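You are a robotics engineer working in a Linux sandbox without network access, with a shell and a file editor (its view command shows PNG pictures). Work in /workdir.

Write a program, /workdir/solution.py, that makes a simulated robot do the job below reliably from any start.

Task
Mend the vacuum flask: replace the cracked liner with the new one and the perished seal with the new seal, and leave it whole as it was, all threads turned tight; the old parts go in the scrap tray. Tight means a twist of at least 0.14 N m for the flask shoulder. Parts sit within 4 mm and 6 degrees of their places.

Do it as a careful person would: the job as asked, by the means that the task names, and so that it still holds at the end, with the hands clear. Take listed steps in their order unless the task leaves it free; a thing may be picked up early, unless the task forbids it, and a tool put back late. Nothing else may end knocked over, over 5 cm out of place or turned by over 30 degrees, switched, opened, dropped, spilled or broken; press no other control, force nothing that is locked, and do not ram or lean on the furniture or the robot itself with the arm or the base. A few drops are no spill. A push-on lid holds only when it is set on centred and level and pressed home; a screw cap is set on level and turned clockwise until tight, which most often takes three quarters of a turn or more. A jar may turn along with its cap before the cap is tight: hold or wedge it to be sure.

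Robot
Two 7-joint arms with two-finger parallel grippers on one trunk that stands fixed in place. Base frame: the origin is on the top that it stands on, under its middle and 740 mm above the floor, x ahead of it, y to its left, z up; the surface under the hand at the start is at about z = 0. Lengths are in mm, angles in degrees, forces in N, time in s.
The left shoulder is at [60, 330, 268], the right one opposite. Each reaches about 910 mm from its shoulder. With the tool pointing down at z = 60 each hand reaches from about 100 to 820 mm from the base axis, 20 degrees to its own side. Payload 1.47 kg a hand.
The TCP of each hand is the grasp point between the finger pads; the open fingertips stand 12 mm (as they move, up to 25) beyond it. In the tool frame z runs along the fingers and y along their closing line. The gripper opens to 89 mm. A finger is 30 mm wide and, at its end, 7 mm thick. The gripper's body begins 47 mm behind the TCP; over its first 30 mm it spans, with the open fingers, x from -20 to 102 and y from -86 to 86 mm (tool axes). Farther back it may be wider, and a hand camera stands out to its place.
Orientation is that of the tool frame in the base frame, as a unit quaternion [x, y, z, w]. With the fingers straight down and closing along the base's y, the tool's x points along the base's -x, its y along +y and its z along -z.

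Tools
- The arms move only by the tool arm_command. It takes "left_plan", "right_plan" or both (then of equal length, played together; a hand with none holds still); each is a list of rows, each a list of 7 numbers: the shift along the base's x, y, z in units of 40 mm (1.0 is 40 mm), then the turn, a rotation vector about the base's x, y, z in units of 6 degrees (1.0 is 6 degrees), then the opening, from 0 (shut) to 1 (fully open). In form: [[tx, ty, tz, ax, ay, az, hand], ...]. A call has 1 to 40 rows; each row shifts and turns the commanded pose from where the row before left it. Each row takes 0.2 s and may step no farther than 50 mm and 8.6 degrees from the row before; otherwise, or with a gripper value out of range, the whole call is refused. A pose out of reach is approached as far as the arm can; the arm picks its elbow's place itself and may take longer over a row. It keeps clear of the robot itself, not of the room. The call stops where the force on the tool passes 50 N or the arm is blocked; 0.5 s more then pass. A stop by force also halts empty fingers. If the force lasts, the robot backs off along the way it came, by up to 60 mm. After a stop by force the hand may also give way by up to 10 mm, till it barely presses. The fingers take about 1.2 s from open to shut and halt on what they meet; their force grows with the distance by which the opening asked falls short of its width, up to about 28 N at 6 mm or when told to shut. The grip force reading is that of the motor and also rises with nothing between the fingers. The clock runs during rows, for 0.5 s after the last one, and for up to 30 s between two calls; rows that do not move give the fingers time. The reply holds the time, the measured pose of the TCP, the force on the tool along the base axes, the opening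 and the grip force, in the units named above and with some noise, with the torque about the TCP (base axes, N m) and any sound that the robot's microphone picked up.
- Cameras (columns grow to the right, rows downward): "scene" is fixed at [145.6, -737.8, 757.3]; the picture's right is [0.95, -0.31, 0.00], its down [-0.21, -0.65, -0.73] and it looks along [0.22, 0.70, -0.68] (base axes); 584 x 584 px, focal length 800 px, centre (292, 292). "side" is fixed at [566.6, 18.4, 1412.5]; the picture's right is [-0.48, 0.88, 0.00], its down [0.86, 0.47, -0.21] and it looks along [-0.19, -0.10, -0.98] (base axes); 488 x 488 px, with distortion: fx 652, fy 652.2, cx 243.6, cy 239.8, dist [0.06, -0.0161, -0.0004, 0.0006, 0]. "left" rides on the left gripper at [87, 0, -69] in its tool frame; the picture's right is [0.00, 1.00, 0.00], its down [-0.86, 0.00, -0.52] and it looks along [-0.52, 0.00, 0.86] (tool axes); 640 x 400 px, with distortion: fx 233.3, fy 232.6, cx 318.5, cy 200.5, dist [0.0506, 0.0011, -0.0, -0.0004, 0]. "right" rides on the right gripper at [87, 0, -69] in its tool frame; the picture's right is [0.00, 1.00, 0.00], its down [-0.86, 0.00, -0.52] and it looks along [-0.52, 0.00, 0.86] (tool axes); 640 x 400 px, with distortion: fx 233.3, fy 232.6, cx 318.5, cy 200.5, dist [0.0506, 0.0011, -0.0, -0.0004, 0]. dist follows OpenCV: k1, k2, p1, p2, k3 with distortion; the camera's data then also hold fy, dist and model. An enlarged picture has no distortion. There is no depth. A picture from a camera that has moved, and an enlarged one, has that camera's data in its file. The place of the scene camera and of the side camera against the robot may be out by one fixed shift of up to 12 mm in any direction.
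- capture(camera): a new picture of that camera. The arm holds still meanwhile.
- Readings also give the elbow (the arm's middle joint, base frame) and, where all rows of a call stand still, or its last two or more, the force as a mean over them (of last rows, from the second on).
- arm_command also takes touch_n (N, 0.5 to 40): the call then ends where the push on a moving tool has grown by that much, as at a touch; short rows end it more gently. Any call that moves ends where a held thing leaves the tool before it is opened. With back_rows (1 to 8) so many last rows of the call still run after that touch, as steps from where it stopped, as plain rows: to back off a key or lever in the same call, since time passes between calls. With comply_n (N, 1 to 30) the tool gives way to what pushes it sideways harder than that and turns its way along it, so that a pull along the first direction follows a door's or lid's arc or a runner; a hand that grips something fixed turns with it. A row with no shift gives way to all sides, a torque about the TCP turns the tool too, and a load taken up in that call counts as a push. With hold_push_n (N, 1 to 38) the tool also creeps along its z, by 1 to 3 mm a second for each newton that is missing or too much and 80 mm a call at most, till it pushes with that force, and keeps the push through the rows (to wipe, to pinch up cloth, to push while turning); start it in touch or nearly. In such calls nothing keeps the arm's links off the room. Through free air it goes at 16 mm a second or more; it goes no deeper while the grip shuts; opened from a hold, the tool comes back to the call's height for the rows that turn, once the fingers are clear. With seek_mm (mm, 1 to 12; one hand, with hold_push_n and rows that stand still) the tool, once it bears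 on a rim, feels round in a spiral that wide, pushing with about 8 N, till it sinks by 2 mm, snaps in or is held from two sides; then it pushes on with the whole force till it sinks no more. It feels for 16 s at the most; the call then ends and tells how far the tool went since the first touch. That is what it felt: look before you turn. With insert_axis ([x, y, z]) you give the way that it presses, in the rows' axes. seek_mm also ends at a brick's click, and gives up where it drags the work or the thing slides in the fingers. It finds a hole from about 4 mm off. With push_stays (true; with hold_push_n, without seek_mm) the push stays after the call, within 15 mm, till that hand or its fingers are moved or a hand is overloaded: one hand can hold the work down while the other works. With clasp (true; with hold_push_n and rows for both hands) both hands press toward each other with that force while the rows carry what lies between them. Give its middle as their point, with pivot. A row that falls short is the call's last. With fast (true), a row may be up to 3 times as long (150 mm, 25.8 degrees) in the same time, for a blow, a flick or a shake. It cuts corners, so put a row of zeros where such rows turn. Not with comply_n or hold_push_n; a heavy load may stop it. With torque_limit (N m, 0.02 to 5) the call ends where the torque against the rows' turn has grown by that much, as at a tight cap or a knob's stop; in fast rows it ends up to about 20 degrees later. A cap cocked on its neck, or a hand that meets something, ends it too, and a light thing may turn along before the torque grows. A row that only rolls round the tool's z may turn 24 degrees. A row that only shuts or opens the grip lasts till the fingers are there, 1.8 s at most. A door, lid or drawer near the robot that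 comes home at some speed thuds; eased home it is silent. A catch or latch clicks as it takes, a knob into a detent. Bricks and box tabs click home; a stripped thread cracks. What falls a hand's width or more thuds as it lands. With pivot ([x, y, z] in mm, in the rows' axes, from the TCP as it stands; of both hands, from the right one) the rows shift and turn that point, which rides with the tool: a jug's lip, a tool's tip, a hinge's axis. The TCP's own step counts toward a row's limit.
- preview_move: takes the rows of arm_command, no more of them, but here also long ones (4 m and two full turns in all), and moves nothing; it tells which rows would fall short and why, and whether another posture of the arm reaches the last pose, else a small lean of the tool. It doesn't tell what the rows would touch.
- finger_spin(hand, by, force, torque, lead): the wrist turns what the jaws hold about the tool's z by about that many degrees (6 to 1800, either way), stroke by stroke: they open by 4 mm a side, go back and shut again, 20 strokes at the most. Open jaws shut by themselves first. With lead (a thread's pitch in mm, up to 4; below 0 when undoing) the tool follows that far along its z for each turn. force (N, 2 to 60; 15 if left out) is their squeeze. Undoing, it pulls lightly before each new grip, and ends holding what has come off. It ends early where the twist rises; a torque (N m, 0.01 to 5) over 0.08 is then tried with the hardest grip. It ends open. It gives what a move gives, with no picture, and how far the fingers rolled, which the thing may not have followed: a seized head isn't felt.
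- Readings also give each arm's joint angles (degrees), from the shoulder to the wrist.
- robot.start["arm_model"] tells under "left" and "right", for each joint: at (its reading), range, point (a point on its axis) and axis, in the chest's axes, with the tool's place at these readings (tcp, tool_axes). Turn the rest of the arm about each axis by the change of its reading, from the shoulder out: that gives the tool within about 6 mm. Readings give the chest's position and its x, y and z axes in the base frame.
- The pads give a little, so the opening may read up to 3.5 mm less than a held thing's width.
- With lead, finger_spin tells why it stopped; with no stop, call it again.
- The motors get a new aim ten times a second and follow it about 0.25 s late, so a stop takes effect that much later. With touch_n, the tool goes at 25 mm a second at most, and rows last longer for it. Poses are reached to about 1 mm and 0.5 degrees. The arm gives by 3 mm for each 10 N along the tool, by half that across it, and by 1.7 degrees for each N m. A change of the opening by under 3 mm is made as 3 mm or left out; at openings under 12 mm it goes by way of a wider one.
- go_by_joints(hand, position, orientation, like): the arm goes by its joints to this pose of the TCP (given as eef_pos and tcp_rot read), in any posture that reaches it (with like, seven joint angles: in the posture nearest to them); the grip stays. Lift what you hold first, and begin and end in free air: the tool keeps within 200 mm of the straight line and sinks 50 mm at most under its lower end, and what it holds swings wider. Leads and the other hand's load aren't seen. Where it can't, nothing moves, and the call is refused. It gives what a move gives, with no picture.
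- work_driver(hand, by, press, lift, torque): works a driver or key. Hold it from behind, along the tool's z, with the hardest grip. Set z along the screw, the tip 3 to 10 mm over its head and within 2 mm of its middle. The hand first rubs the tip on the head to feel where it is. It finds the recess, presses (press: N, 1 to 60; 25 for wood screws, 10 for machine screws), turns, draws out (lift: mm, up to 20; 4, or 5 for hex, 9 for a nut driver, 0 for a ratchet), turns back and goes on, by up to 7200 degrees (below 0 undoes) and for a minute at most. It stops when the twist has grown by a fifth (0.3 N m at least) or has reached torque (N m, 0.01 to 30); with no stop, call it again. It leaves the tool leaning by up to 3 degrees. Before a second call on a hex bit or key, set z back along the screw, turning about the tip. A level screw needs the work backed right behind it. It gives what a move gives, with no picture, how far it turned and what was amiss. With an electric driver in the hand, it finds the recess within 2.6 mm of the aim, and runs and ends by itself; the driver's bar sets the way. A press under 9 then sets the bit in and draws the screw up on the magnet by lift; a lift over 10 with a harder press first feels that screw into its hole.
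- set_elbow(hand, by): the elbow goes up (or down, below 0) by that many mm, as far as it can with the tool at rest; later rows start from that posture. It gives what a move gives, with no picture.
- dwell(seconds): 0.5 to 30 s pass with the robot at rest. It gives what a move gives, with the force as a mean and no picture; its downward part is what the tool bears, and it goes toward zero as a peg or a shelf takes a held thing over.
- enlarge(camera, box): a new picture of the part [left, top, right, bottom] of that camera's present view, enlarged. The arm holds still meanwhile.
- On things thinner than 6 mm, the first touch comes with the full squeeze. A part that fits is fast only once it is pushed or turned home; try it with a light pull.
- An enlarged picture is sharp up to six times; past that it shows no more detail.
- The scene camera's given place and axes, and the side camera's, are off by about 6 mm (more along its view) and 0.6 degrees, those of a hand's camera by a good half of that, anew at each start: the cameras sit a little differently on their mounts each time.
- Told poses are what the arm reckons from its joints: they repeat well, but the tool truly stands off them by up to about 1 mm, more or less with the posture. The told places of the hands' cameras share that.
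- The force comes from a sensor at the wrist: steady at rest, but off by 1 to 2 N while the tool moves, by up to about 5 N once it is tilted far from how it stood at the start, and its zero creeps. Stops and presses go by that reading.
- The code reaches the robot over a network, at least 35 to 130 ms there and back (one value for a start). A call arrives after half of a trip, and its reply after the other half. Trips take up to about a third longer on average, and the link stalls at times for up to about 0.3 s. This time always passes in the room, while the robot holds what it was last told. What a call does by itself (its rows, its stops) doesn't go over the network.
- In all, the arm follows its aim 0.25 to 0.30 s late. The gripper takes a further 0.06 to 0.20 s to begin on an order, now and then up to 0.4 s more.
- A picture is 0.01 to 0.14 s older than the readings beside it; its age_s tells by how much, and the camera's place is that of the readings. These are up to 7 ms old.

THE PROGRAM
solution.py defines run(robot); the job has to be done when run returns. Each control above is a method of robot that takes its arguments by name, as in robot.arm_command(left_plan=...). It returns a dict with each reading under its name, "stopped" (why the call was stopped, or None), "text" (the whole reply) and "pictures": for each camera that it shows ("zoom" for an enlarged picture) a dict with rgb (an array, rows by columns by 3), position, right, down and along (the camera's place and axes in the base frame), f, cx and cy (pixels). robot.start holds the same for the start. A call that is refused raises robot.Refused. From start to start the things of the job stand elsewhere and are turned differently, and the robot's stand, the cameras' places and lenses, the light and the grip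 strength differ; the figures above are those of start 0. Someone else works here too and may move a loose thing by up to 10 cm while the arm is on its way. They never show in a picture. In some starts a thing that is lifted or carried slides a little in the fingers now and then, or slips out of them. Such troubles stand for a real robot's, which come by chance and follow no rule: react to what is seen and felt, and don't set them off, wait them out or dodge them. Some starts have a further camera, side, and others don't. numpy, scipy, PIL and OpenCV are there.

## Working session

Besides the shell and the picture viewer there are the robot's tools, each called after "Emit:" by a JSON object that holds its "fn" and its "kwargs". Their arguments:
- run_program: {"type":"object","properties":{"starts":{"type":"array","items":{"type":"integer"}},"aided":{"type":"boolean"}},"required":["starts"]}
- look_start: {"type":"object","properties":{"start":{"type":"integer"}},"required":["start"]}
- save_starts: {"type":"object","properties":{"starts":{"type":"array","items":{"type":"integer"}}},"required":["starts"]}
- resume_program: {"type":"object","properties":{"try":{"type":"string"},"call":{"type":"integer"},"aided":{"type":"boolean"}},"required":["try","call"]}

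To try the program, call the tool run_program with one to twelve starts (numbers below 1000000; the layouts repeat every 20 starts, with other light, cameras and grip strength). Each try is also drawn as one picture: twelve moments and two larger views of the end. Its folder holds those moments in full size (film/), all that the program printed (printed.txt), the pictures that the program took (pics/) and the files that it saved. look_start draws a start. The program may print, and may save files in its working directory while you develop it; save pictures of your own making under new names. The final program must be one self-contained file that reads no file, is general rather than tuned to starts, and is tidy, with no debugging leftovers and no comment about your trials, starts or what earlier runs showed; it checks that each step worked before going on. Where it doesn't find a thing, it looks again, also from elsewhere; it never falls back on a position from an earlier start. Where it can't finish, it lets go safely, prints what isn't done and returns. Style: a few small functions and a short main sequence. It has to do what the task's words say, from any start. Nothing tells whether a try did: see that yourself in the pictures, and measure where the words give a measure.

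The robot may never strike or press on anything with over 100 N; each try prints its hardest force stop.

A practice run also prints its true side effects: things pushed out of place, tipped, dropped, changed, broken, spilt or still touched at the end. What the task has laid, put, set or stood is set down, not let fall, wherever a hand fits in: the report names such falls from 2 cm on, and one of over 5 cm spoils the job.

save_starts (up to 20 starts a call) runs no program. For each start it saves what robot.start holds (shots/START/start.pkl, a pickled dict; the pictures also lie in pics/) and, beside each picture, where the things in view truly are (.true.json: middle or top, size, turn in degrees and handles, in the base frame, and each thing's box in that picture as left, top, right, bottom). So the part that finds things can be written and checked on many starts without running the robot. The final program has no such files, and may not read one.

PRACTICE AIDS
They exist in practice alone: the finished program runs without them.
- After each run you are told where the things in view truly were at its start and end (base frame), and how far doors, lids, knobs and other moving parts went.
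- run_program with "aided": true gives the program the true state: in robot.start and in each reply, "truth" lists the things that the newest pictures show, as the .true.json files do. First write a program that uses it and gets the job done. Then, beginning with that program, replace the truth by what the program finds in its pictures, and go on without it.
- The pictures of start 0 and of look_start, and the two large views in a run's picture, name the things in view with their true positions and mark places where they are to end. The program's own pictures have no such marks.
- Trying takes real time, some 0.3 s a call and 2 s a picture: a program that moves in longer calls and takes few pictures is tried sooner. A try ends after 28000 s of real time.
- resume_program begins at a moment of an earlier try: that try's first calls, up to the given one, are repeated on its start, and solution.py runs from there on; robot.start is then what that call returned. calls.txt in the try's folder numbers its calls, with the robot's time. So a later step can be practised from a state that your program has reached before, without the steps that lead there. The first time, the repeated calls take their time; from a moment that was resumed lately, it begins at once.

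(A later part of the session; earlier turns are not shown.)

```bash
cd /workdir; mkdir -p v; python3 -c "
from PIL import Image
import pickle
for cam,sz,cols in (('scene',(400,400),5),('side',(400,400),5)):
    M=Image.new('RGB',(sz[0]*cols,sz[1]*4))
    for i in range(20):
        s=pickle.load(open(f'shots/{i}/start.pkl','rb'))
        M.paste(Image.fromarray(s['pictures'][cam]['rgb']).resize(sz),((i%cols)*sz[0],(i//cols)*sz[1]))
    M.save(f'v/all_{cam}.png')
for i in range(20):
    s=pickle.load(open(f'shots/{i}/start.pkl','rb'))
    print(i,[(c,p['position'],p['f'],p['rgb'].shape) for c,p in s['pictures'].items() if c in('scene','side')], s['pictures']['left']['f'],s['pictures']['left']['rgb'].shape, s['arm_model']['left']['point'][0])
"
```

```text
0 [('scene', array([ 145.6, -737.8,  757.3]), 800.0, (584, 584, 3)), ('side', array([ 566.6,   18.4, 1412.5]), 652.0, (488, 488, 3))] 233.3 (400, 640, 3) [60.0, 330.0, 0.0]
1 [('scene', array([ 242.4, -902.2, 1161.6]), 802.3, (584, 584, 3)), ('side', array([-239.4,   48.2, 1447.9]), 652.0, (488, 488, 3))] 233.3 (400, 640, 3) [60.0, 330.0, 0.0]
2 [('scene', array([-681.3, -883.3, 1274.2]), 802.3, (584, 584, 3)), ('side', array([-136.3,   68.3, 1046.8]), 599.7, (488, 488, 3))] 233.3 (400, 640, 3) [60.0, 330.0, 0.0]
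3 [('scene', array([-195.8, -477.5,  808.3]), 749.5, (584, 584, 3)), ('side', array([ -397.3, -1457.4,   625.6]), 652.0, (488, 488, 3))] 233.3 (400, 640, 3) [60.0, 330.0, 0.0]
4 [('scene', array([ -21.4, -669.4,  542.1]), 628.2, (584, 584, 3)), ('side', array([ 326.1,    9.1, 1093.3]), 454.2, (488, 488, 3))] 233.3 (400, 640, 3) [60.0, 330.0, 0.0]
5 [('scene', array([-203.2,  427.2,  922.3]), 596.4, (584, 584, 3)), ('side', array([-174.1,  -21.1, 1423. ]), 652.0, (488, 488, 3))] 233.3 (400, 640, 3) [60.0, 330.0, 0.0]
6 [('scene', array([-87. ,  15.9, 775.3]), 224.8, (584, 584, 3)), ('side', array([ 183.2,  201.3, 1153.7]), 448.0, (488, 488, 3))] 233.3 (400, 640, 3) [60.0, 330.0, 0.0]
7 [('scene', array([-119.5,  330.5,  873. ]), 717.0, (584, 584, 3)), ('side', array([ -35.9, -255.6, 1032.3]), 518.7, (488, 488, 3))] 233.3 (400, 640, 3) [60.0, 330.0, 0.0]
8 [('scene', array([-8.730e+01, -7.000e-01,  7.735e+02]), 275.1, (584, 584, 3)), ('side', array([ 468.8,   31.3, 1080.8]), 524.9, (488, 488, 3))] 233.3 (400, 640, 3) [60.0, 330.0, 0.0]
9 [('scene', array([ 369.4, -584. ,  754.5]), 797.1, (584, 584, 3)), ('side', array([  68.9,  -85.9, 1026.6]), 453.1, (488, 488, 3))] 233.3 (400, 640, 3) [60.0, 330.0, 0.0]
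10 [('scene', array([ 592.2, -510.7,  769.2]), 661.4, (584, 584, 3)), ('side', array([  78.4,  -39.4, 1075.9]), 584.3, (488, 488, 3))] 233.3 (400, 640, 3) [60.0, 330.0, 0.0]
11 [('scene', array([-76.6, -10.5, 785. ]), 229.8, (584, 584, 3)), ('side', array([ 340.7,  -15.9, 1150.4]), 453.1, (488, 488, 3))] 233.3 (400, 640, 3) [60.0, 330.0, 0.0]
12 [('scene', array([ 613.2, -691.1,  663.9]), 663.4, (584, 584, 3)), ('side', array([  -30.6, -1085.8,   600.8]), 652.0, (488, 488, 3))] 233.3 (400, 640, 3) [60.0, 330.0, 0.0]
13 [('scene', array([ -57.3, -279.3,  964.9]), 797.5, (584, 584, 3)), ('side', array([ 325.1,  188.3, 1127.5]), 364.1, (488, 488, 3))] 233.3 (400, 640, 3) [60.0, 330.0, 0.0]
14 [('scene', array([-87.9,  -9.4, 773.4]), 292.3, (584, 584, 3)), ('side', array([ 401.5,   91.4, 1123.6]), 449.0, (488, 488, 3))] 233.3 (400, 640, 3) [60.0, 330.0, 0.0]
15 [('scene', array([ 501.4, -676.2,  778.1]), 658.4, (584, 584, 3)), ('side', array([ 112.8,   -6. , 1102.8]), 572.0, (488, 488, 3))] 233.3 (400, 640, 3) [60.0, 330.0, 0.0]
16 [('scene', array([ 217.3, -913.6, 1035.5]), 802.3, (584, 584, 3)), ('side', array([  57.7,  238.4, 1049.2]), 564.2, (488, 488, 3))] 233.3 (400, 640, 3) [60.0, 330.0, 0.0]
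17 [('scene', array([ 391.2, -611.3,  761.5]), 667.4, (584, 584, 3)), ('side', array([ -35.2,   80.6, 1013.2]), 652.0, (488, 488, 3))] 233.3 (400, 640, 3) [60.0, 330.0, 0.0]
18 [('scene', array([-106.9, -389.1,  876.4]), 663.4, (584, 584, 3)), ('side', array([4.7010e+02, 4.0000e-01, 1.4479e+03]), 652.0, (488, 488, 3))] 233.3 (400, 640, 3) [60.0, 330.0, 0.0]
19 [('scene', array([ -41.2, -397.3,  958.3]), 742.5, (584, 584, 3)), ('side', array([-180.5,  -17.4, 1404.8]), 652.0, (488, 488, 3))] 233.3 (400, 640, 3) [60.0, 330.0, 0.0]
```

View /workdir/v/all_scene.png

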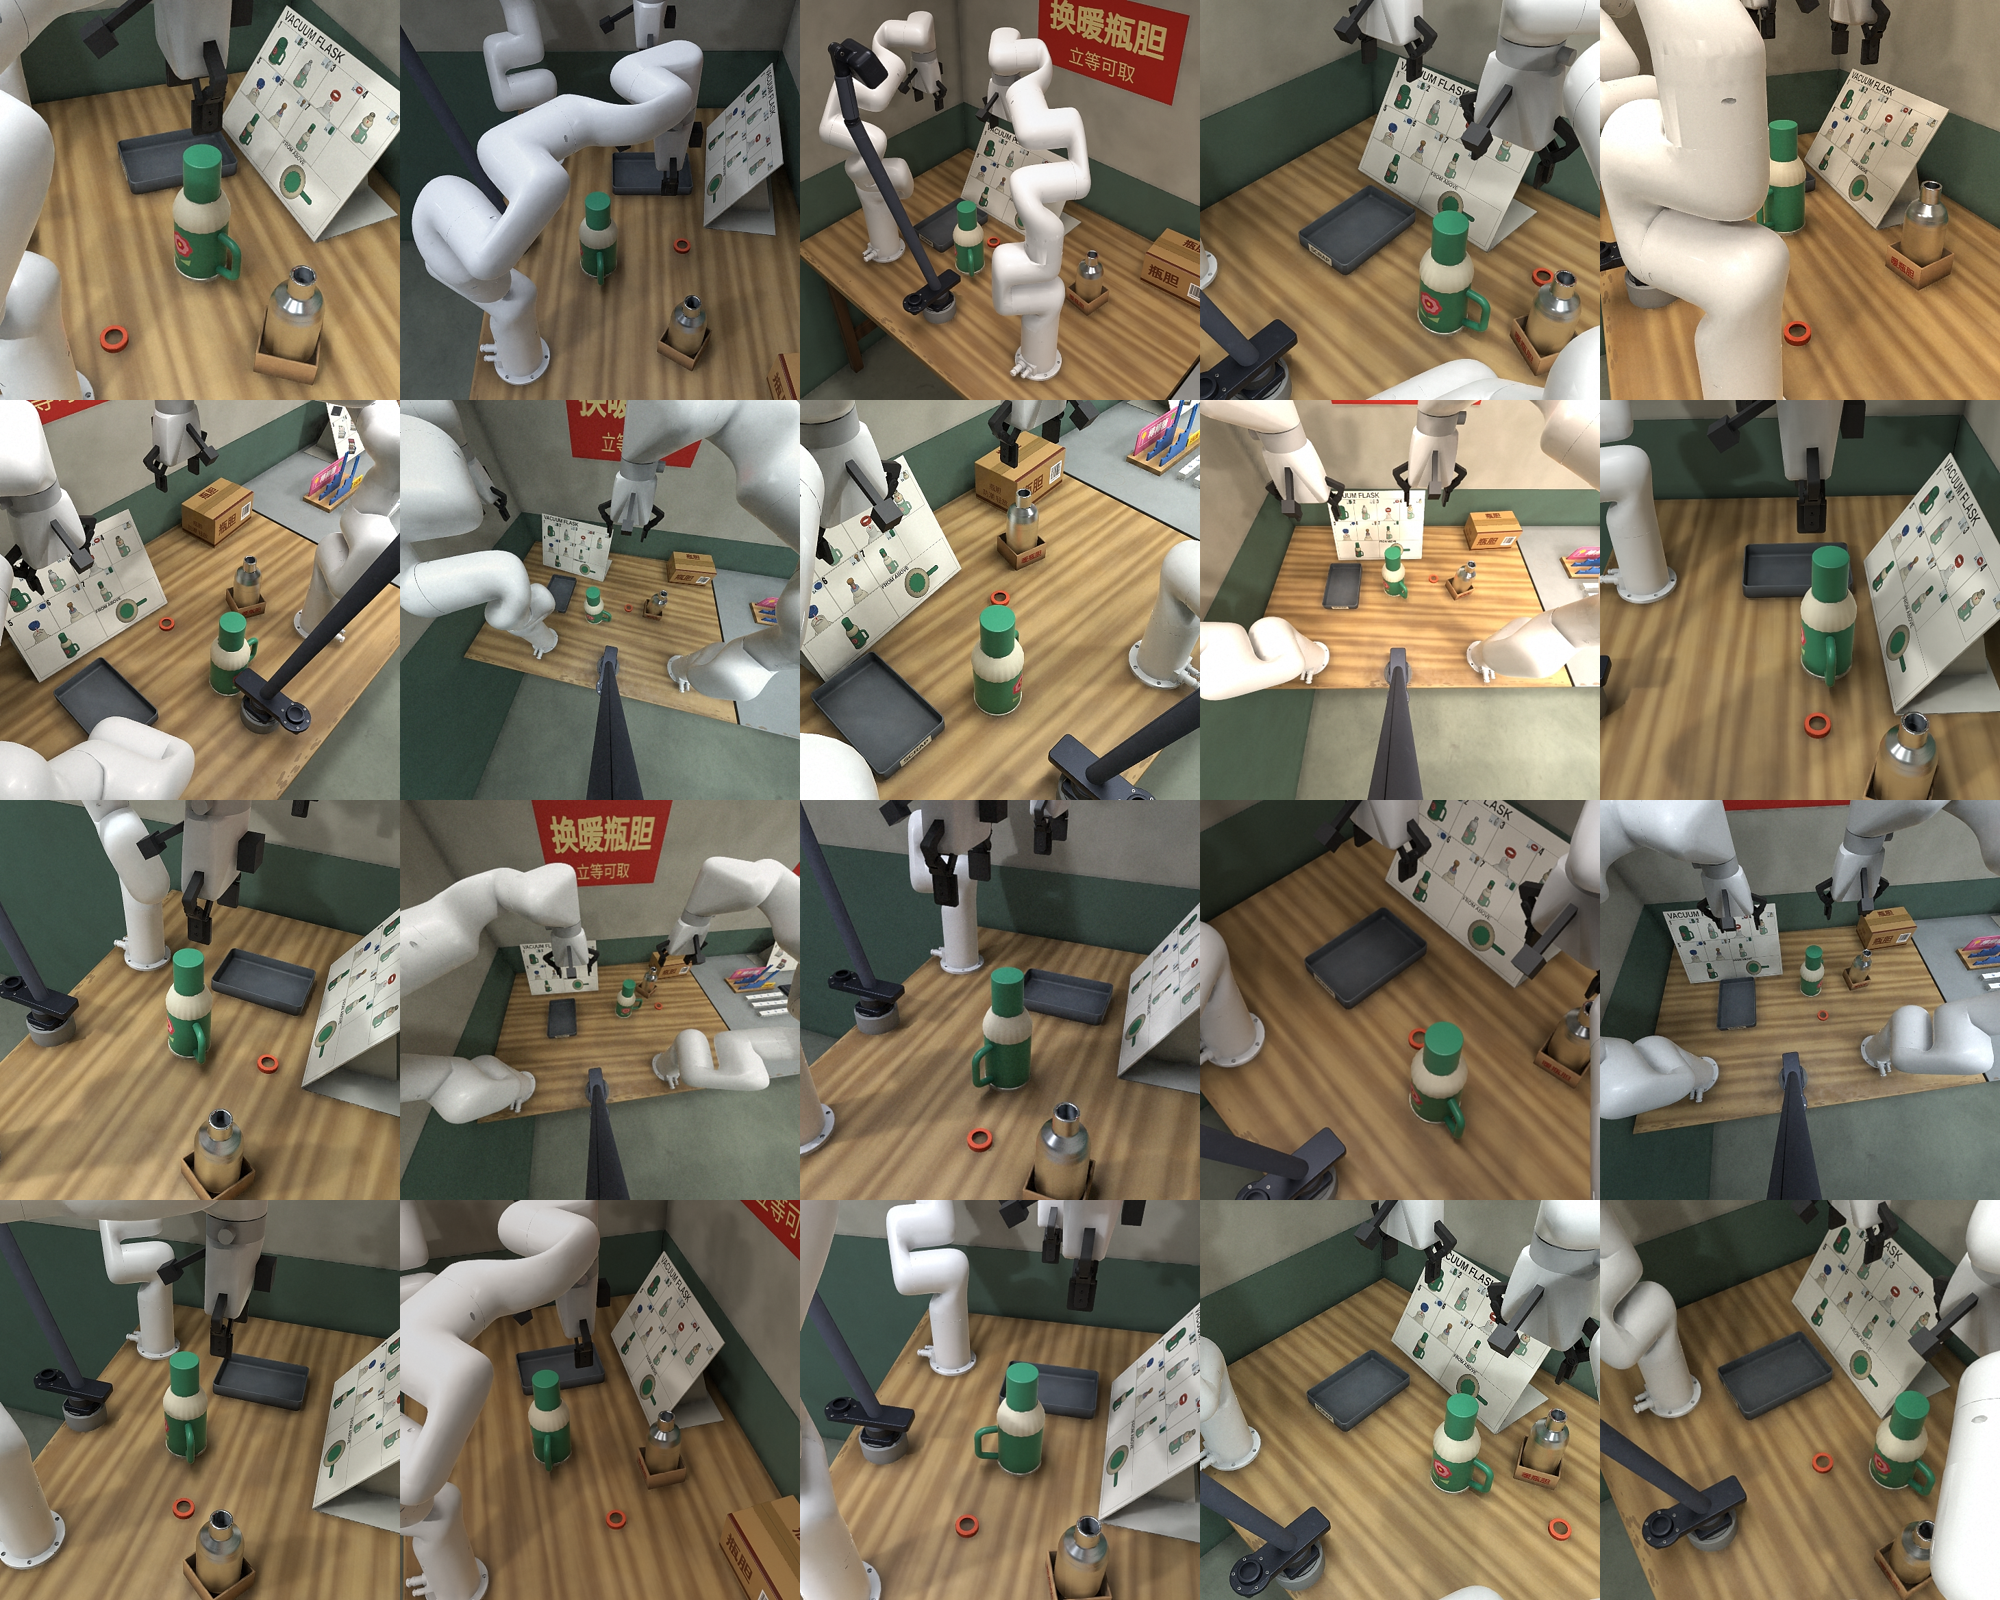

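```bash
cd /workdir; cat > solution.py <<'EOF'
import numpy as np
from PIL import Image
def run(robot):
    print(robot.start.get('truth'))
    print([m for m in dir(robot) if not m.startswith('_')])
    r=robot.enlarge(camera='scene',box=[325,0,584,260])
    print(r['text']); print({k:v for k,v in r['pictures']['zoom'].items() if k!='rgb'}, r['pictures']['zoom']['rgb'].shape)
    robot.enlarge(camera='scene',box=[220,200,420,420])
    robot.enlarge(camera='scene',box=[350,370,510,570])
    robot.enlarge(camera='scene',box=[130,460,210,540])
    r=robot.enlarge(camera='left',box=[190,170,430,350])
    print(r['text']); print({k:v for k,v in r['pictures']['zoom'].items() if k!='rgb'}, r['pictures']['zoom']['rgb'].shape)
    robot.enlarge(camera='left',box=[200,200,320,330])
    robot.enlarge(camera='left',box=[300,180,420,330])
    r=robot.arm_command(left_plan=[[0,0,0,0,0,0,1]])
    print(r['text']); print(r.keys(), r['pictures'].keys())
EOF
```

```text
(no output)
```

Emit:
{"fn": "run_program", "kwargs": {"starts": [0], "aided": true}}

```text
start 0: the program ran to its end; ended at 2 s after 8 calls; force stops 0; side effects: none; picture: runs/002_start0/film.png
truly, at the start (base frame, mm): flask body middle [357.0, -154.0, 68.0], turned -68.0 degrees; new liner middle [419.0, -347.0, 96.0], turned -122.0 degrees; new seal middle [169.0, -246.0, 6.0], turned 30.0 degrees; flask cover middle [348.0, -131.0, 207.0], turned -68.0 degrees; flask shoulder middle [348.0, -131.0, 166.0], turned -68.0 degrees; scrap tray top [383.0, 150.0, 4.0], turned 90.0 degrees; scrap tray middle [383.0, 150.0, 18.0], turned -90.0 degrees; flask leaflet middle [637.0, 69.0, 133.0], turned -84.0 degrees; liner carton middle [419.0, -347.0, 25.0], turned -122.0 degrees
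truly, at the end (base frame, mm): flask body middle [357.0, -154.0, 68.0], turned -68.0 degrees; new liner middle [419.0, -347.0, 96.0], turned -122.0 degrees; new seal middle [169.0, -246.0, 6.0], turned 30.0 degrees; flask cover middle [348.0, -131.0, 207.0], turned -68.0 degrees; flask shoulder middle [348.0, -131.0, 166.0], turned -68.0 degrees; scrap tray top [383.0, 150.0, 4.0], turned 90.0 degrees; scrap tray middle [383.0, 150.0, 18.0], turned -90.0 degrees; flask leaflet middle [637.0, 69.0, 133.0], turned -84.0 degrees; liner carton middle [419.0, -347.0, 25.0], turned -122.0 degrees
ntre': [348.0, -131.0, 166.0], 'size': [94.0, 94.0, 86.0], 'yaw': -68.0, 'tilt': 0, 'foot_top_z': [123.0, 209.0]}, {'name': 'scrap tray', 'top': [383.0, 150.0, 4.0], 'size': [142.0, 222.0], 'yaw': 90.0}, {'name': 'scrap tray', 'centre': [383.0, 150.0, 18.0], 'size': [150.0, 230.0, 35.0], 'yaw': -90.0, 'tilt': 0, 'foot_top_z': [0.0, 35.0]}, {'name': 'flask leaflet', 'centre': [637.0, 69.0, 133.0], 'size': [420.0, 193.0, 265.0], 'yaw': -84.0, 'tilt': 0, 'foot_top_z': [0.0, 265.0]}, {'name': 'liner carton', 'centre': [419.0, -347.0, 25.0], 'size': [90.0, 90.0, 50.0], 'yaw': -122.0, 'tilt': 0, 'foot_top_z': [0.0, 50.0]}]
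['Refused', 'start']
2.25 times; it has an f, cx and cy of its own
{'position': array([ 145.6, -737.8,  757.3]), 'right': array([ 0.952 , -0.3061,  0.    ]), 'down': array([-0.2091, -0.6502, -0.7304]), 'along': array([ 0.2236,  0.6954, -0.683 ]), 'f': 1796.8, 'cx': -71.9, 'cy': 655.9, 'age_s': 0.113} (584, 584, 3)
2.23 times; it has an f, cx and cy of its own
{'position': array([292.9,  98.7, 485.8]), 'right': array([-0.0018,  1.    ,  0.0018]), 'down': array([8.558e-01, 6.000e-04, 5.173e-01]), 'along': array([ 0.5173,  0.0025, -0.8558]), 'f': 521.4, 'cx': 338.0, 'cy': 68.2, 'age_s': 0.041} (397, 640, 3)
clock: 1.5
left_eef_pos: [379.1, 98.0, 416.3]
left_tcp_rot: [0.0, 1.0, 0.0, 0.0]
left_force: [-0.2, -0.1, 0.1]
left_mean force: [-0.11, -0.07, 0.09]
left_moment: [0.02, -0.03, 0.0]
left_width: 88.8
left_grip_force: 0.0
left_joint angles: [46.7, -13.9, -8.8, 100.3, -2.1, 93.5, -141.9]
left_elbow: [52.0, 350.0, 565.0]
right_eef_pos: [292.2, -261.7, 431.6]
right_tcp_rot: [0.001, 1.0, 0.0, 0.0]
right_force: [0.0, 0.1, 0.0]
right_mean force: [-0.01, -0.01, 0.02]
right_moment: [-0.01, 0.0, 0.0]
right_width: 88.8
right_grip_force: 0.0
right_joint angles: [61.4, -46.4, -21.6, 116.3, -16.2, 107.3, -138.7]
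right_elbow: [-9.0, -496.0, 505.0]
left joints allow a turn about the tool's z of: [30.0, -320.0]
chest position: [0.1, -0.1, 268.1]
chest axes: [[1.0, 0.0, 0.0], [0.0, 1.0, 0.0], [0.0, 0.0, 1.0]]
dict_keys(['stopped', 'text', 'clock', 'left_eef_pos', 'left_tcp_rot', 'left_force', 'left_mean force', 'left_moment', 'left_width', 'left_grip_force', 'left_joint angles', 'left_elbow', 'right_eef_pos', 'right_tcp_rot', 'right_force', 'right_mean force', 'right_moment', 'right_width', 'right_grip_force', 'right_joint angles', 'right_elbow', "left joints allow a turn about the tool's z of", 'chest position', 'chest axes', 'truth', 'pictures']) dict_keys([])
```

```bash
cd /workdir; ls -R runs/002_start0 | head -50; cat runs/002_start0/calls.txt
```

```text
runs/002_start0:
calls.txt
film
film.png
pics
printed.txt
solution.py

runs/002_start0/film:
00_0s.png
01_0s.png
02_0s.png
03_0s.png
04_0s.png
05_0s.png
06_2s.png
07_2s.png
08_2s.png
09_2s.png
10_2s.png
11_2s.png

runs/002_start0/pics:
000_left.json
000_left.png
000_right.json
000_right.png
000_scene.json
000_scene.png
000_side.json
000_side.png
001_zoom.json
001_zoom.png
002_zoom.json
002_zoom.png
003_zoom.json
003_zoom.png
004_zoom.json
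004_zoom.png
005_zoom.json
005_zoom.png
006_zoom.json
006_zoom.png
007_zoom.json
007_zoom.png
1 0.1 s enlarge
2 0.2 s enlarge
3 0.3 s enlarge
4 0.4 s enlarge
5 0.5 s enlarge
6 0.6 s enlarge
7 0.7 s enlarge
8 1.5 s arm_command
```

View /workdir/runs/002_start0/pics/001_zoom.png

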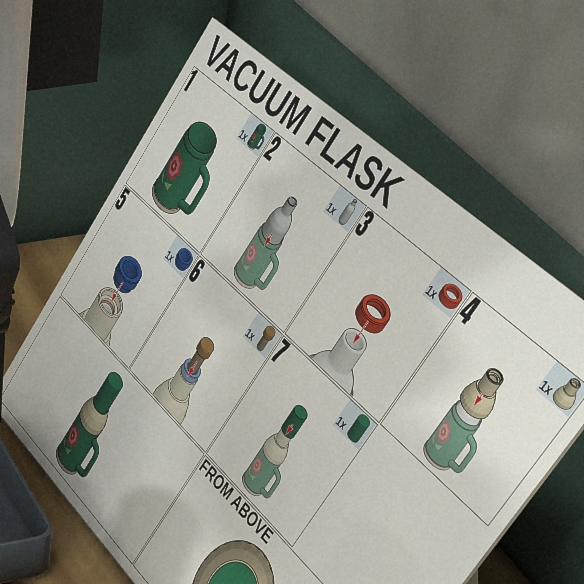

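View /workdir/runs/002_start0/pics/002_zoom.png

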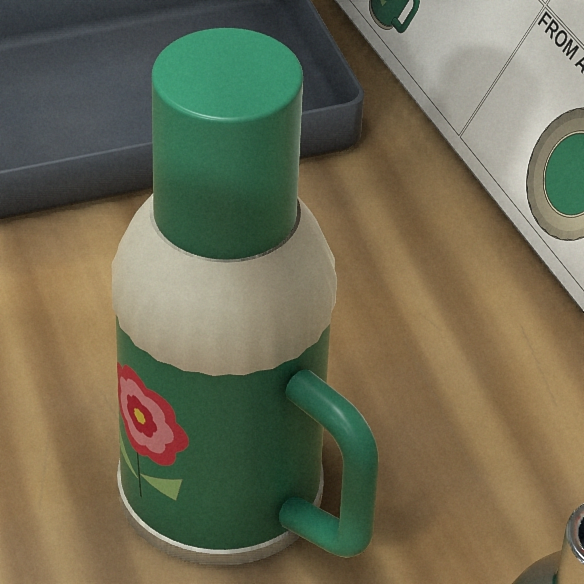

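View /workdir/runs/002_start0/pics/003_zoom.png

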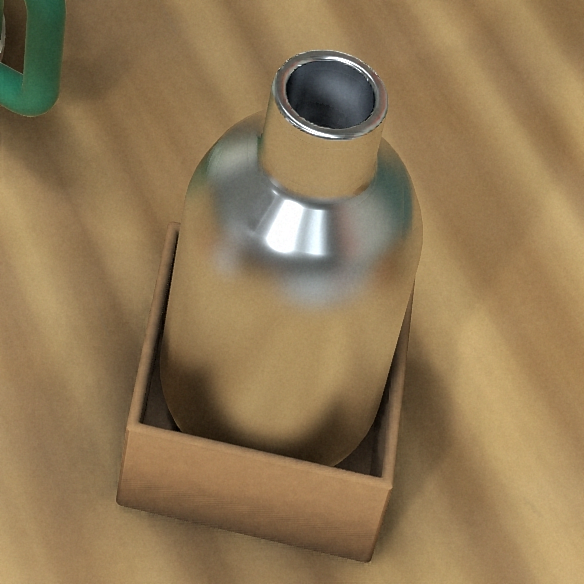

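View /workdir/runs/002_start0/pics/004_zoom.png

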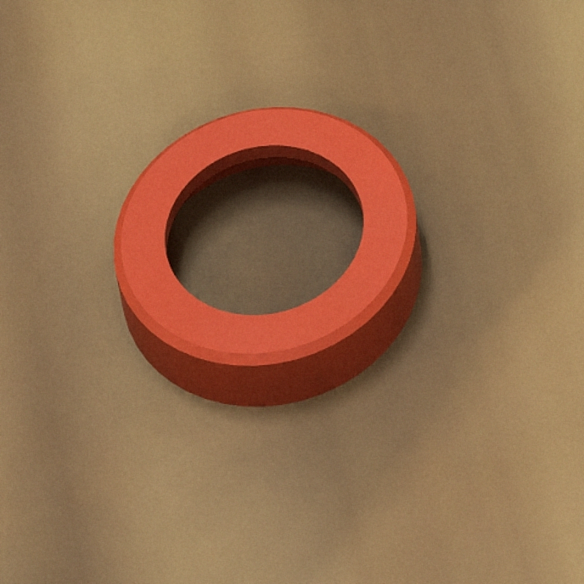

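View /workdir/runs/002_start0/pics/007_zoom.png

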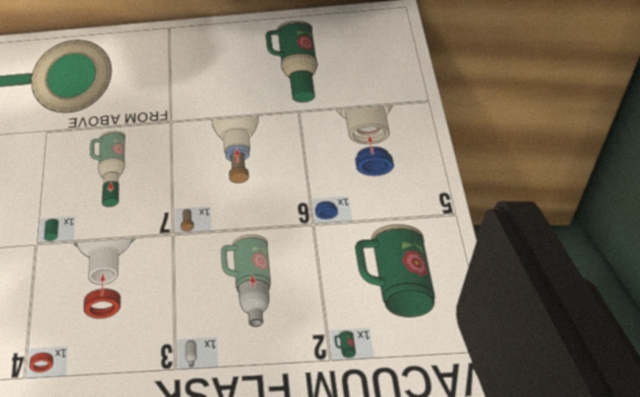

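```bash
cd /workdir; cat > solution.py <<'EOF'
import numpy as np
from PIL import Image
def run(robot):
    s=260/584
    def z(x,y,w):
        cx=325+x*s; cy=y*s
        return robot.enlarge(camera='scene',box=[int(cx-w/2),int(cy-w/2),int(cx+w/2),int(cy+w/2)])['pictures']['zoom']['rgb']
    ims=[z(185,170,60),z(270,240,60),z(360,335,60),z(470,420,64),z(115,295,50),z(190,380,50),z(280,450,56),z(90,425,60)]
    M=Image.new('RGB',(4*500,1000))
    for i,m in enumerate(ims): M.paste(Image.fromarray(m).resize((500,500)),((i%4)*500,(i//4)*500))
    M.save('leaf.png')
EOF
```

```text
(no output)
```

Emit:
{"fn": "run_program", "kwargs": {"starts": [0], "aided": true}}

```text
start 0: the program ran to its end; ended at 1 s after 8 calls; force stops 0; side effects: none; picture: runs/003_start0/film.png
truly, at the start (base frame, mm): flask body middle [357.0, -154.0, 68.0], turned -68.0 degrees; new liner middle [419.0, -347.0, 96.0], turned -122.0 degrees; new seal middle [169.0, -246.0, 6.0], turned 30.0 degrees; flask cover middle [348.0, -131.0, 207.0], turned -68.0 degrees; flask shoulder middle [348.0, -131.0, 166.0], turned -68.0 degrees; scrap tray top [383.0, 150.0, 4.0], turned 90.0 degrees; scrap tray middle [383.0, 150.0, 18.0], turned -90.0 degrees; flask leaflet middle [637.0, 69.0, 133.0], turned -84.0 degrees; liner carton middle [419.0, -347.0, 25.0], turned -122.0 degrees
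truly, at the end (base frame, mm): flask body middle [357.0, -154.0, 68.0], turned -68.0 degrees; new liner middle [419.0, -347.0, 96.0], turned -122.0 degrees; new seal middle [169.0, -246.0, 6.0], turned 30.0 degrees; flask cover middle [348.0, -131.0, 207.0], turned -68.0 degrees; flask shoulder middle [348.0, -131.0, 166.0], turned -68.0 degrees; scrap tray top [383.0, 150.0, 4.0], turned 90.0 degrees; scrap tray middle [383.0, 150.0, 18.0], turned -90.0 degrees; flask leaflet middle [637.0, 69.0, 133.0], turned -84.0 degrees; liner carton middle [419.0, -347.0, 25.0], turned -122.0 degrees
```

View /workdir/runs/003_start0/leaf.png

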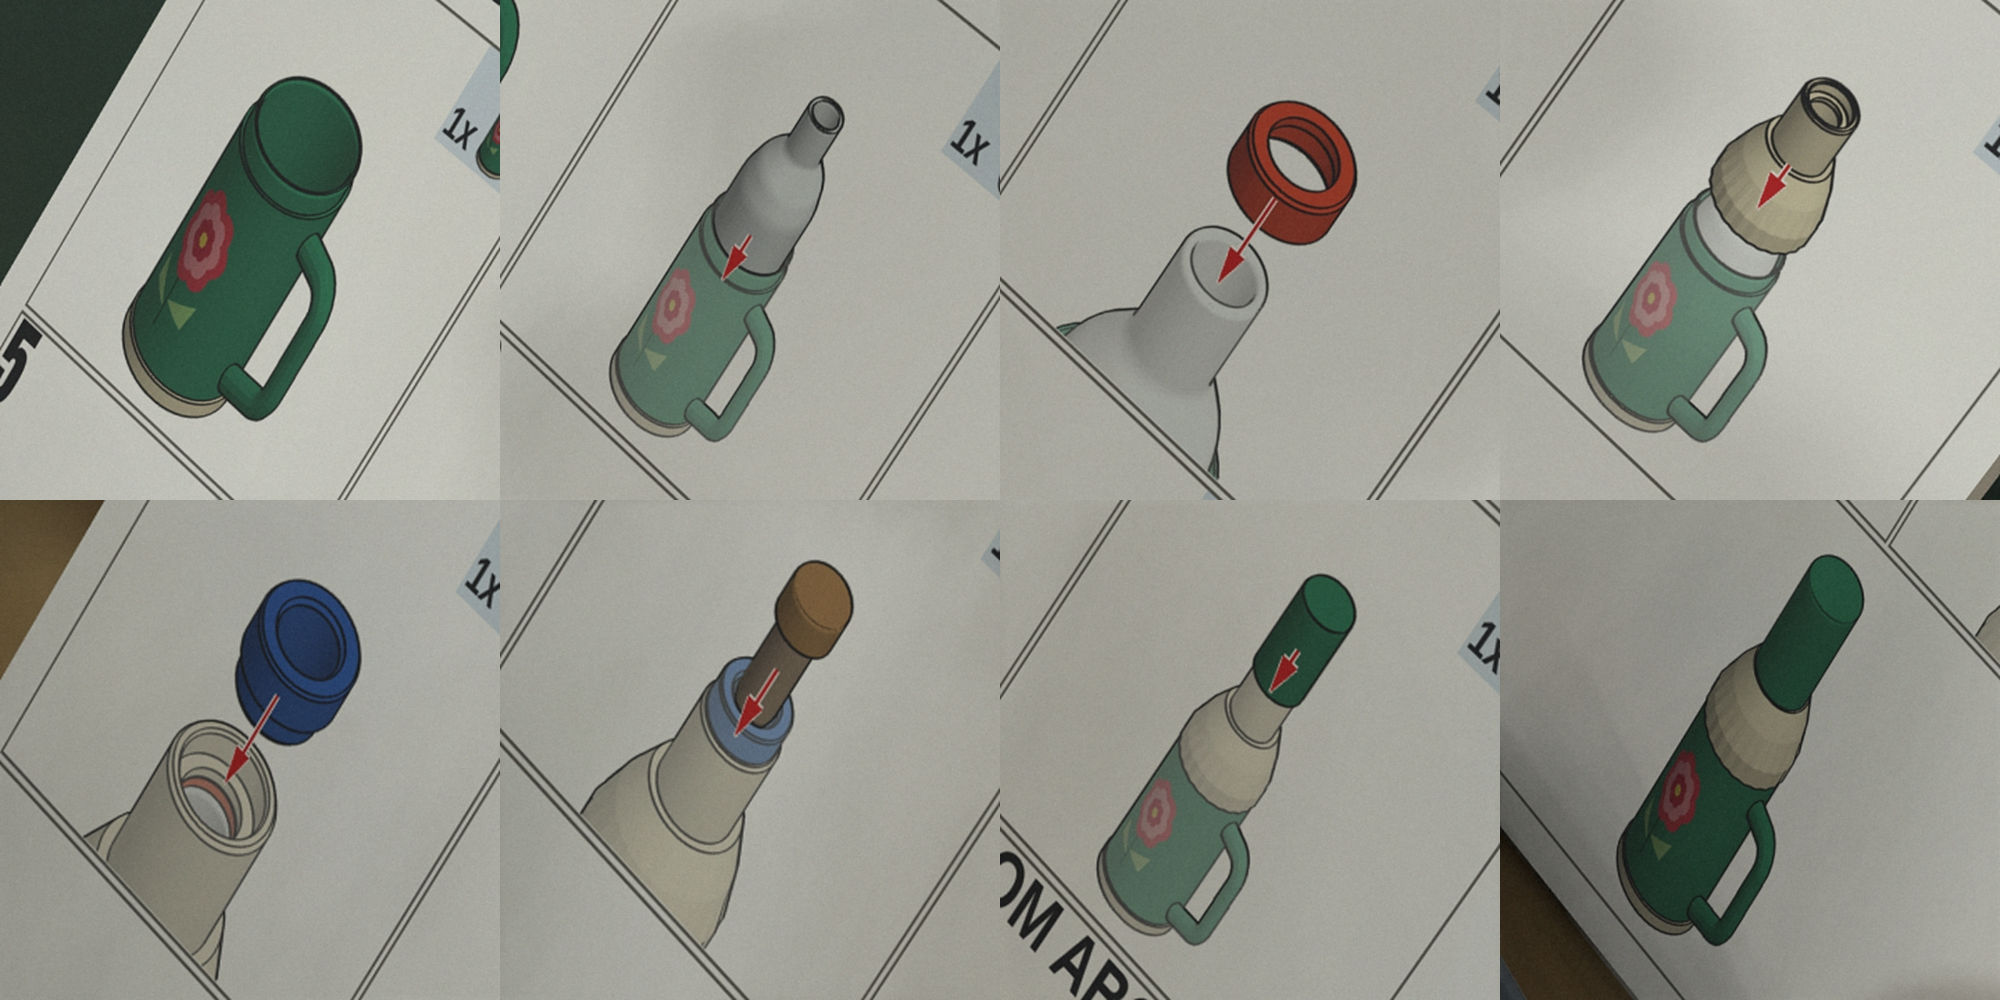

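```bash
cd /workdir; mkdir -p dev; cat > dev/lib0.py <<'EOF'
import numpy as np, cv2
from scipy.spatial.transform import Rotation as Rot
np.set_printoptions(precision=2,suppress=True,linewidth=160)
DOWN=Rot.from_quat([0,1,0,0])
def down(yaw): return Rot.from_euler('z',yaw,degrees=True)*DOWN
class B:
    def __init__(s,robot):
        s.r=robot; s.last=robot.start; s.truth={}; s.upd(robot.start)
        s.op={h:(1.0 if robot.start.get(h+'_width',89)>85 else 0.0) for h in('left','right')}
    def upd(s,r):
        if 'left_eef_pos' in r: s.last=r
        for t in r.get('truth') or []:
            if 'centre' in t: s.truth[t['name']]=t
        return r
    def call(s,name,**k):
        return s.upd(getattr(s.r,name)(**k))
    def pos(s,h): return np.array(s.last[h+'_eef_pos'],float)
    def rot(s,h): return Rot.from_quat(s.last[h+'_tcp_rot'])
    def show(s,h,tag=''):
        r=s.last
        print(f"[{tag}] t={r['clock']} {h} p={r[h+'_eef_pos']} q={r[h+'_tcp_rot']} F={r.get(h+'_mean force',r[h+'_force'])} M={r[h+'_moment']} w={r[h+'_width']} g={r[h+'_grip_force']} j={r[h+'_joint angles']} stop={r['stopped']}")
        extra=[l for l in r['text'].split('\n') if not l.startswith(('left_','right_','chest','clock'))]
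        if extra: print('      ',extra)
    def rows(s,h,p=None,R=None,op=None,step=40,astep=8,n=None):
        d=np.zeros(3) if p is None else np.array(p,float)-s.pos(h)
        a=np.zeros(3) if R is None else (R*s.rot(h).inv()).as_rotvec(degrees=True)
        if op is not None: s.op[h]=op
        n=n or max(1,int(np.ceil(max(np.linalg.norm(d)/step,np.linalg.norm(a)/astep))))
        return [list(d/n/40)+list(a/n/6)+[s.op[h]]]*n
    def move(s,h,p=None,R=None,op=None,step=40,astep=8,tail=0,tag='move',**k):
        rows=s.rows(h,p,R,op,step,astep)+[[0]*6+[s.op[h]]]*tail
        while rows:
            r=s.call('arm_command',**{h+'_plan':rows[:40]},**k); rows=rows[40:]
            if r['stopped']: break
        s.show(h,tag); return r
    def by(s,h,d,**k): return s.move(h,s.pos(h)+np.array(d,float),**k)
    def grip(s,h,op,tag='grip'):
        s.op[h]=op
        r=s.call('arm_command',**{h+'_plan':[[0]*6+[op]]*3}); s.show(h,tag); return r
    def cap(s,c):
        r=s.call('capture',camera=c); return r['pictures'][c]
    def zoom(s,c,box):
        r=s.call('enlarge',camera=c,box=[int(b) for b in box]); return r['pictures']['zoom']
    def ptruth(s):
        for n,t in s.truth.items():
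            if n not in('scrap tray','flask leaflet','liner carton'): print('   T',n,t['centre'],t['size'],'yaw',t['yaw'],'tilt',t['tilt'],t['foot_top_z'])
EOF
cat > dev/e1.py <<'EOF'
def run(robot):
    b=B(robot); h='left'
    c=np.array(b.truth['flask cover']['centre'])
    b.move('right',[250,-420,400])
    b.move(h,[c[0],c[1],330],down(0))
    b.cap(h)
    b.move(h,[c[0],c[1],218],down(0),tail=2)
    b.cap(h)
    b.grip(h,0.0)
    for i in range(6):
        b.by(h,[0,0,2],tail=3,tag='pull')
    b.by(h,[0,0,100],tail=3)
    b.cap(h); b.cap('scene'); b.ptruth()
    b.zoom('scene',[240,200,360,320])
    b.move(h,[200,30,330])
    b.move(h,[200,30,60])
    b.by(h,[0,0,-25],touch_n=4,step=5)
    b.grip(h,1.0)
    b.by(h,[0,0,250])
    b.cap('scene'); b.ptruth()
    b.zoom('scene',[240,200,360,320])
EOF
cat dev/lib0.py dev/e1.py > solution.py
```

```text
(no output)
```

Emit:
{"fn": "run_program", "kwargs": {"starts": [0], "aided": true}}

```text
start 0: the program ran to its end; ended at 28 s after 23 calls; force stops 0; side effects: none; picture: runs/004_start0/film.png
truly, at the start (base frame, mm): flask body middle [357.0, -154.0, 68.0], turned -68.0 degrees; new liner middle [419.0, -347.0, 96.0], turned -122.0 degrees; new seal middle [169.0, -246.0, 6.0], turned 30.0 degrees; flask cover middle [348.0, -131.0, 207.0], turned -68.0 degrees; flask shoulder middle [348.0, -131.0, 166.0], turned -68.0 degrees; scrap tray top [383.0, 150.0, 4.0], turned 90.0 degrees; scrap tray middle [383.0, 150.0, 18.0], turned -90.0 degrees; flask leaflet middle [637.0, 69.0, 133.0], turned -84.0 degrees; liner carton middle [419.0, -347.0, 25.0], turned -122.0 degrees
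truly, at the end (base frame, mm): flask body middle [357.0, -154.0, 68.0], turned -68.0 degrees; new liner middle [419.0, -347.0, 96.0], turned -122.0 degrees; new seal middle [169.0, -246.0, 6.0], turned 30.0 degrees; pouring ring middle [348.0, -131.0, 211.0], turned -68.0 degrees; cork stopper middle [348.0, -131.0, 207.0], turned -68.0 degrees; flask cover middle [200.0, 29.0, 36.0], turned -68.0 degrees; flask shoulder middle [348.0, -131.0, 166.0], turned -68.0 degrees; scrap tray top [383.0, 150.0, 4.0], turned 90.0 degrees; scrap tray middle [383.0, 150.0, 18.0], turned -90.0 degrees; liner carton middle [419.0, -347.0, 25.0], turned -122.0 degrees
 0 [283.0, 355.0]
   T flask shoulder [348.0, -131.0, 166.0] [94.0, 94.0, 86.0] yaw -68.0 tilt 0 [123.0, 209.0]
   T pouring ring [348.0, -131.0, 211.0] [47.0, 47.0, 20.0] yaw -68.0 tilt 0 [201.0, 221.0]
   T cork stopper [348.0, -131.0, 207.0] [38.0, 38.0, 58.0] yaw -68.0 tilt 0 [178.0, 236.0]
[move] t=20.6 left p=[200.3, 30.5, 329.4] q=[0.0, 1.0, 0.001, 0.0] F=[-0.1, -0.2, -0.2] M=[0.02, -0.03, 0.01] w=58.4 g=27.0 j=[59.2, -28.9, 4.4, 127.2, 2.1, 81.6, -117.3] stop=None
       ["left joints allow a turn about the tool's z of: [120.0, -340.0]"]
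[move] t=22.6 left p=[200.3, 29.0, 61.5] q=[0.0, 1.0, 0.0, 0.0] F=[-0.6, -0.6, -0.5] M=[0.08, -0.09, 0.01] w=58.4 g=27.5 j=[58.6, -6.9, 6.7, 156.7, 1.5, 30.2, -116.1] stop=None
       ["left joints allow a turn about the tool's z of: [60.0, -300.0]"]
[move] t=24.1 left p=[200.2, 29.2, 46.7] q=[0.0, 1.0, 0.0, 0.001] F=[-0.1, -0.4, 0.6] M=[0.04, -0.04, 0.0] w=58.4 g=27.2 j=[58.3, -4.1, 7.0, 157.2, 1.0, 26.8, -115.7] stop=stopped in row 5 (left hand): the force on the tool changed by as much as was asked; the commanded pose now lies on the row's line, as far along as the tool got
       ["left joints allow a turn about the tool's z of: [60.0, -290.0]", "stopped in row 5 (left hand): the force on the tool changed by as much as was asked; the commanded pose now lies on the row's line, as far along as the tool got"]
[grip] t=25.9 left p=[200.1, 29.2, 46.7] q=[0.0, 1.0, 0.0, 0.001] F=[-0.3, -0.23, 0.32] M=[0.01, -0.05, 0.01] w=88.4 g=0.1 j=[58.3, -4.1, 7.0, 157.2, 1.0, 26.8, -115.7] stop=None
       ["left joints allow a turn about the tool's z of: [60.0, -290.0]"]
[move] t=28.1 left p=[200.7, 29.8, 296.7] q=[0.0, 1.0, 0.0, 0.001] F=[0.3, -0.2, 0.2] M=[0.02, 0.04, 0.0] w=88.4 g=0.0 j=[58.4, -29.1, 5.3, 132.7, 2.6, 76.2, -117.6] stop=None
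       ["left joints allow a turn about the tool's z of: [120.0, -340.0]"]
   T flask body [357.0, -154.0, 68.0] [146.0, 95.0, 135.0] yaw -68.0 tilt 0 [0.0, 135.0]
   T new liner [419.0, -347.0, 96.0] [78.0, 78.0, 185.0] yaw -122.0 tilt 0 [4.0, 189.0]
   T new seal [169.0, -246.0, 6.0] [44.0, 44.0, 12.0] yaw 30.0 tilt 0 [0.0, 12.0]
   T flask cover [200.0, 29.0, 36.0] [59.0, 59.0, 72.0] yaw -68.0 tilt 0 [0.0, 72.0]
   T flask shoulder [348.0, -131.0, 166.0] [94.0, 94.0, 86.0] yaw -68.0 tilt 0 [123.0, 209.0]
   T pouring ring [348.0, -131.0, 211.0] [47.0, 47.0, 20.0] yaw -68.0 tilt 0 [201.0, 221.0]
   T cork stopper [348.0, -131.0, 207.0] [38.0, 38.0, 58.0] yaw -68.0 tilt 0 [178.0, 236.0]
```

```bash
cd /workdir; cat > dev/mont.py <<'EOF'
import sys,glob
from PIL import Image, ImageDraw
# usage: mont.py out cols height files...
out=sys.argv[1]; cols=int(sys.argv[2]); H=int(sys.argv[3]); fs=sys.argv[4:]
ims=[]
for f in fs:
    m=Image.open(f).convert('RGB'); m=m.resize((int(m.width*H/m.height),H),Image.LANCZOS)
    ImageDraw.Draw(m).text((3,3),'/'.join(f.split('/')[-3:]).replace('/pics',''),fill=(255,255,0)); ims.append(m)
rows=[ims[i:i+cols] for i in range(0,len(ims),cols)]
W=max(sum(m.width for m in r) for r in rows)
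M=Image.new('RGB',(W,H*len(rows)))
for j,r in enumerate(rows):
    x=0
    for m in r: M.paste(m,(x,j*H)); x+=m.width
M.save(out)
EOF
cut -c1-250 runs/004_start0/printed.txt | grep -v "joints allow" | head -14; ls runs/004_start0/pics/*.png; python3 dev/mont.py v/a.png 3 400 $(ls runs/004_start0/pics/*.png | tail -n +5); cat runs/004_start0/calls.txt | tail -3
```

```text
[move] t=2.4 right p=[249.6, -419.9, 400.2] q=[0.001, 1.0, 0.0, 0.0] F=[0.0, 0.2, 0.0] M=[-0.03, 0.01, -0.01] w=88.8 g=0.0 j=[53.8, -67.8, -27.0, 123.2, -28.7, 118.9, -151.8] stop=None
[move] t=4.4 left p=[348.6, -131.2, 330.3] q=[-0.001, 1.0, 0.001, 0.0] F=[-0.1, 0.0, 0.4] M=[0.0, -0.01, 0.0] w=88.8 g=0.0 j=[55.0, 13.4, 3.6, 83.4, -0.9, 83.3, -121.4] stop=None
[move] t=6.1 left p=[348.1, -130.7, 217.5] q=[0.0, 1.0, 0.0, 0.0] F=[0.06, -0.43, -0.27] M=[0.03, -0.01, 0.0] w=88.8 g=0.1 j=[53.9, 14.5, 4.6, 100.4, -1.3, 65.1, -121.1] stop=None
[grip] t=8.2 left p=[348.1, -130.7, 217.8] q=[0.0, 1.0, 0.0, 0.0] F=[-0.19, -0.22, 0.49] M=[0.03, -0.03, -0.01] w=58.4 g=27.1 j=[53.9, 14.5, 4.6, 100.4, -1.3, 65.1, -121.1] stop=None
[pull] t=9.6 left p=[348.2, -130.8, 219.7] q=[0.0, 1.0, 0.0, 0.0] F=[-0.41, 0.14, -0.09] M=[-0.04, -0.06, 0.0] w=58.4 g=27.0 j=[53.9, 14.4, 4.7, 100.2, -1.3, 65.4, -121.1] stop=None
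[pull] t=11.0 left p=[347.9, -130.8, 221.7] q=[0.0, 1.0, 0.0, 0.0] F=[-0.35, -0.12, -0.37] M=[0.02, -0.04, 0.0] w=58.4 g=27.0 j=[53.8, 14.4, 4.7, 100.0, -1.3, 65.7, -121.1] stop=None
[pull] t=12.4 left p=[347.9, -130.8, 223.4] q=[0.0, 1.0, 0.0, 0.0] F=[-0.41, -0.13, -0.4] M=[0.02, -0.06, 0.01] w=58.4 g=27.7 j=[53.8, 14.3, 4.7, 99.9, -1.3, 65.9, -121.1] stop=None
[pull] t=13.8 left p=[347.8, -130.8, 225.9] q=[0.0, 1.0, 0.0, 0.0] F=[-0.38, -0.18, -0.22] M=[0.02, -0.05, 0.0] w=58.4 g=27.0 j=[53.8, 14.2, 4.7, 99.5, -1.3, 66.3, -121.1] stop=None
[pull] t=15.2 left p=[348.0, -130.8, 227.6] q=[0.0, 1.0, 0.0, 0.0] F=[-0.32, -0.21, -0.35] M=[0.03, -0.05, 0.0] w=58.4 g=26.5 j=[53.8, 14.1, 4.8, 99.3, -1.3, 66.6, -121.1] stop=None
[pull] t=16.6 left p=[348.1, -130.8, 229.6] q=[0.0, 1.0, 0.0, 0.0] F=[-0.03, -0.39, -0.29] M=[0.04, -0.01, 0.01] w=58.4 g=26.5 j=[53.7, 14.1, 4.8, 99.1, -1.3, 66.9, -121.1] stop=None
[move] t=18.4 left p=[347.8, -130.6, 329.6] q=[0.0, 1.0, 0.0, 0.0] F=[-0.17, 0.0, 0.03] M=[0.02, -0.01, 0.0] w=58.4 g=27.1 j=[53.0, 13.2, 5.9, 83.9, -1.4, 83.0, -121.0] stop=None
   T flask body [357.0, -154.0, 68.0] [146.0, 95.0, 135.0] yaw -68.0 tilt 0 [0.0, 135.0]
   T new liner [419.0, -347.0, 96.0] [78.0, 78.0, 185.0] yaw -122.0 tilt 0 [4.0, 189.0]
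   T new seal [169.0, -246.0, 6.0] [44.0, 44.0, 12.0] yaw 30.0 tilt 0 [0.0, 12.0]
runs/004_start0/pics/000_left.png
runs/004_start0/pics/000_right.png
runs/004_start0/pics/000_scene.png
runs/004_start0/pics/000_side.png
runs/004_start0/pics/003_left.png
runs/004_start0/pics/006_left.png
runs/004_start0/pics/017_left.png
runs/004_start0/pics/018_scene.png
runs/004_start0/pics/019_zoom.png
runs/004_start0/pics/026_scene.png
runs/004_start0/pics/027_zoom.png
21 28.1 s arm_command
22 28.2 s capture
23 28.3 s enlarge
```

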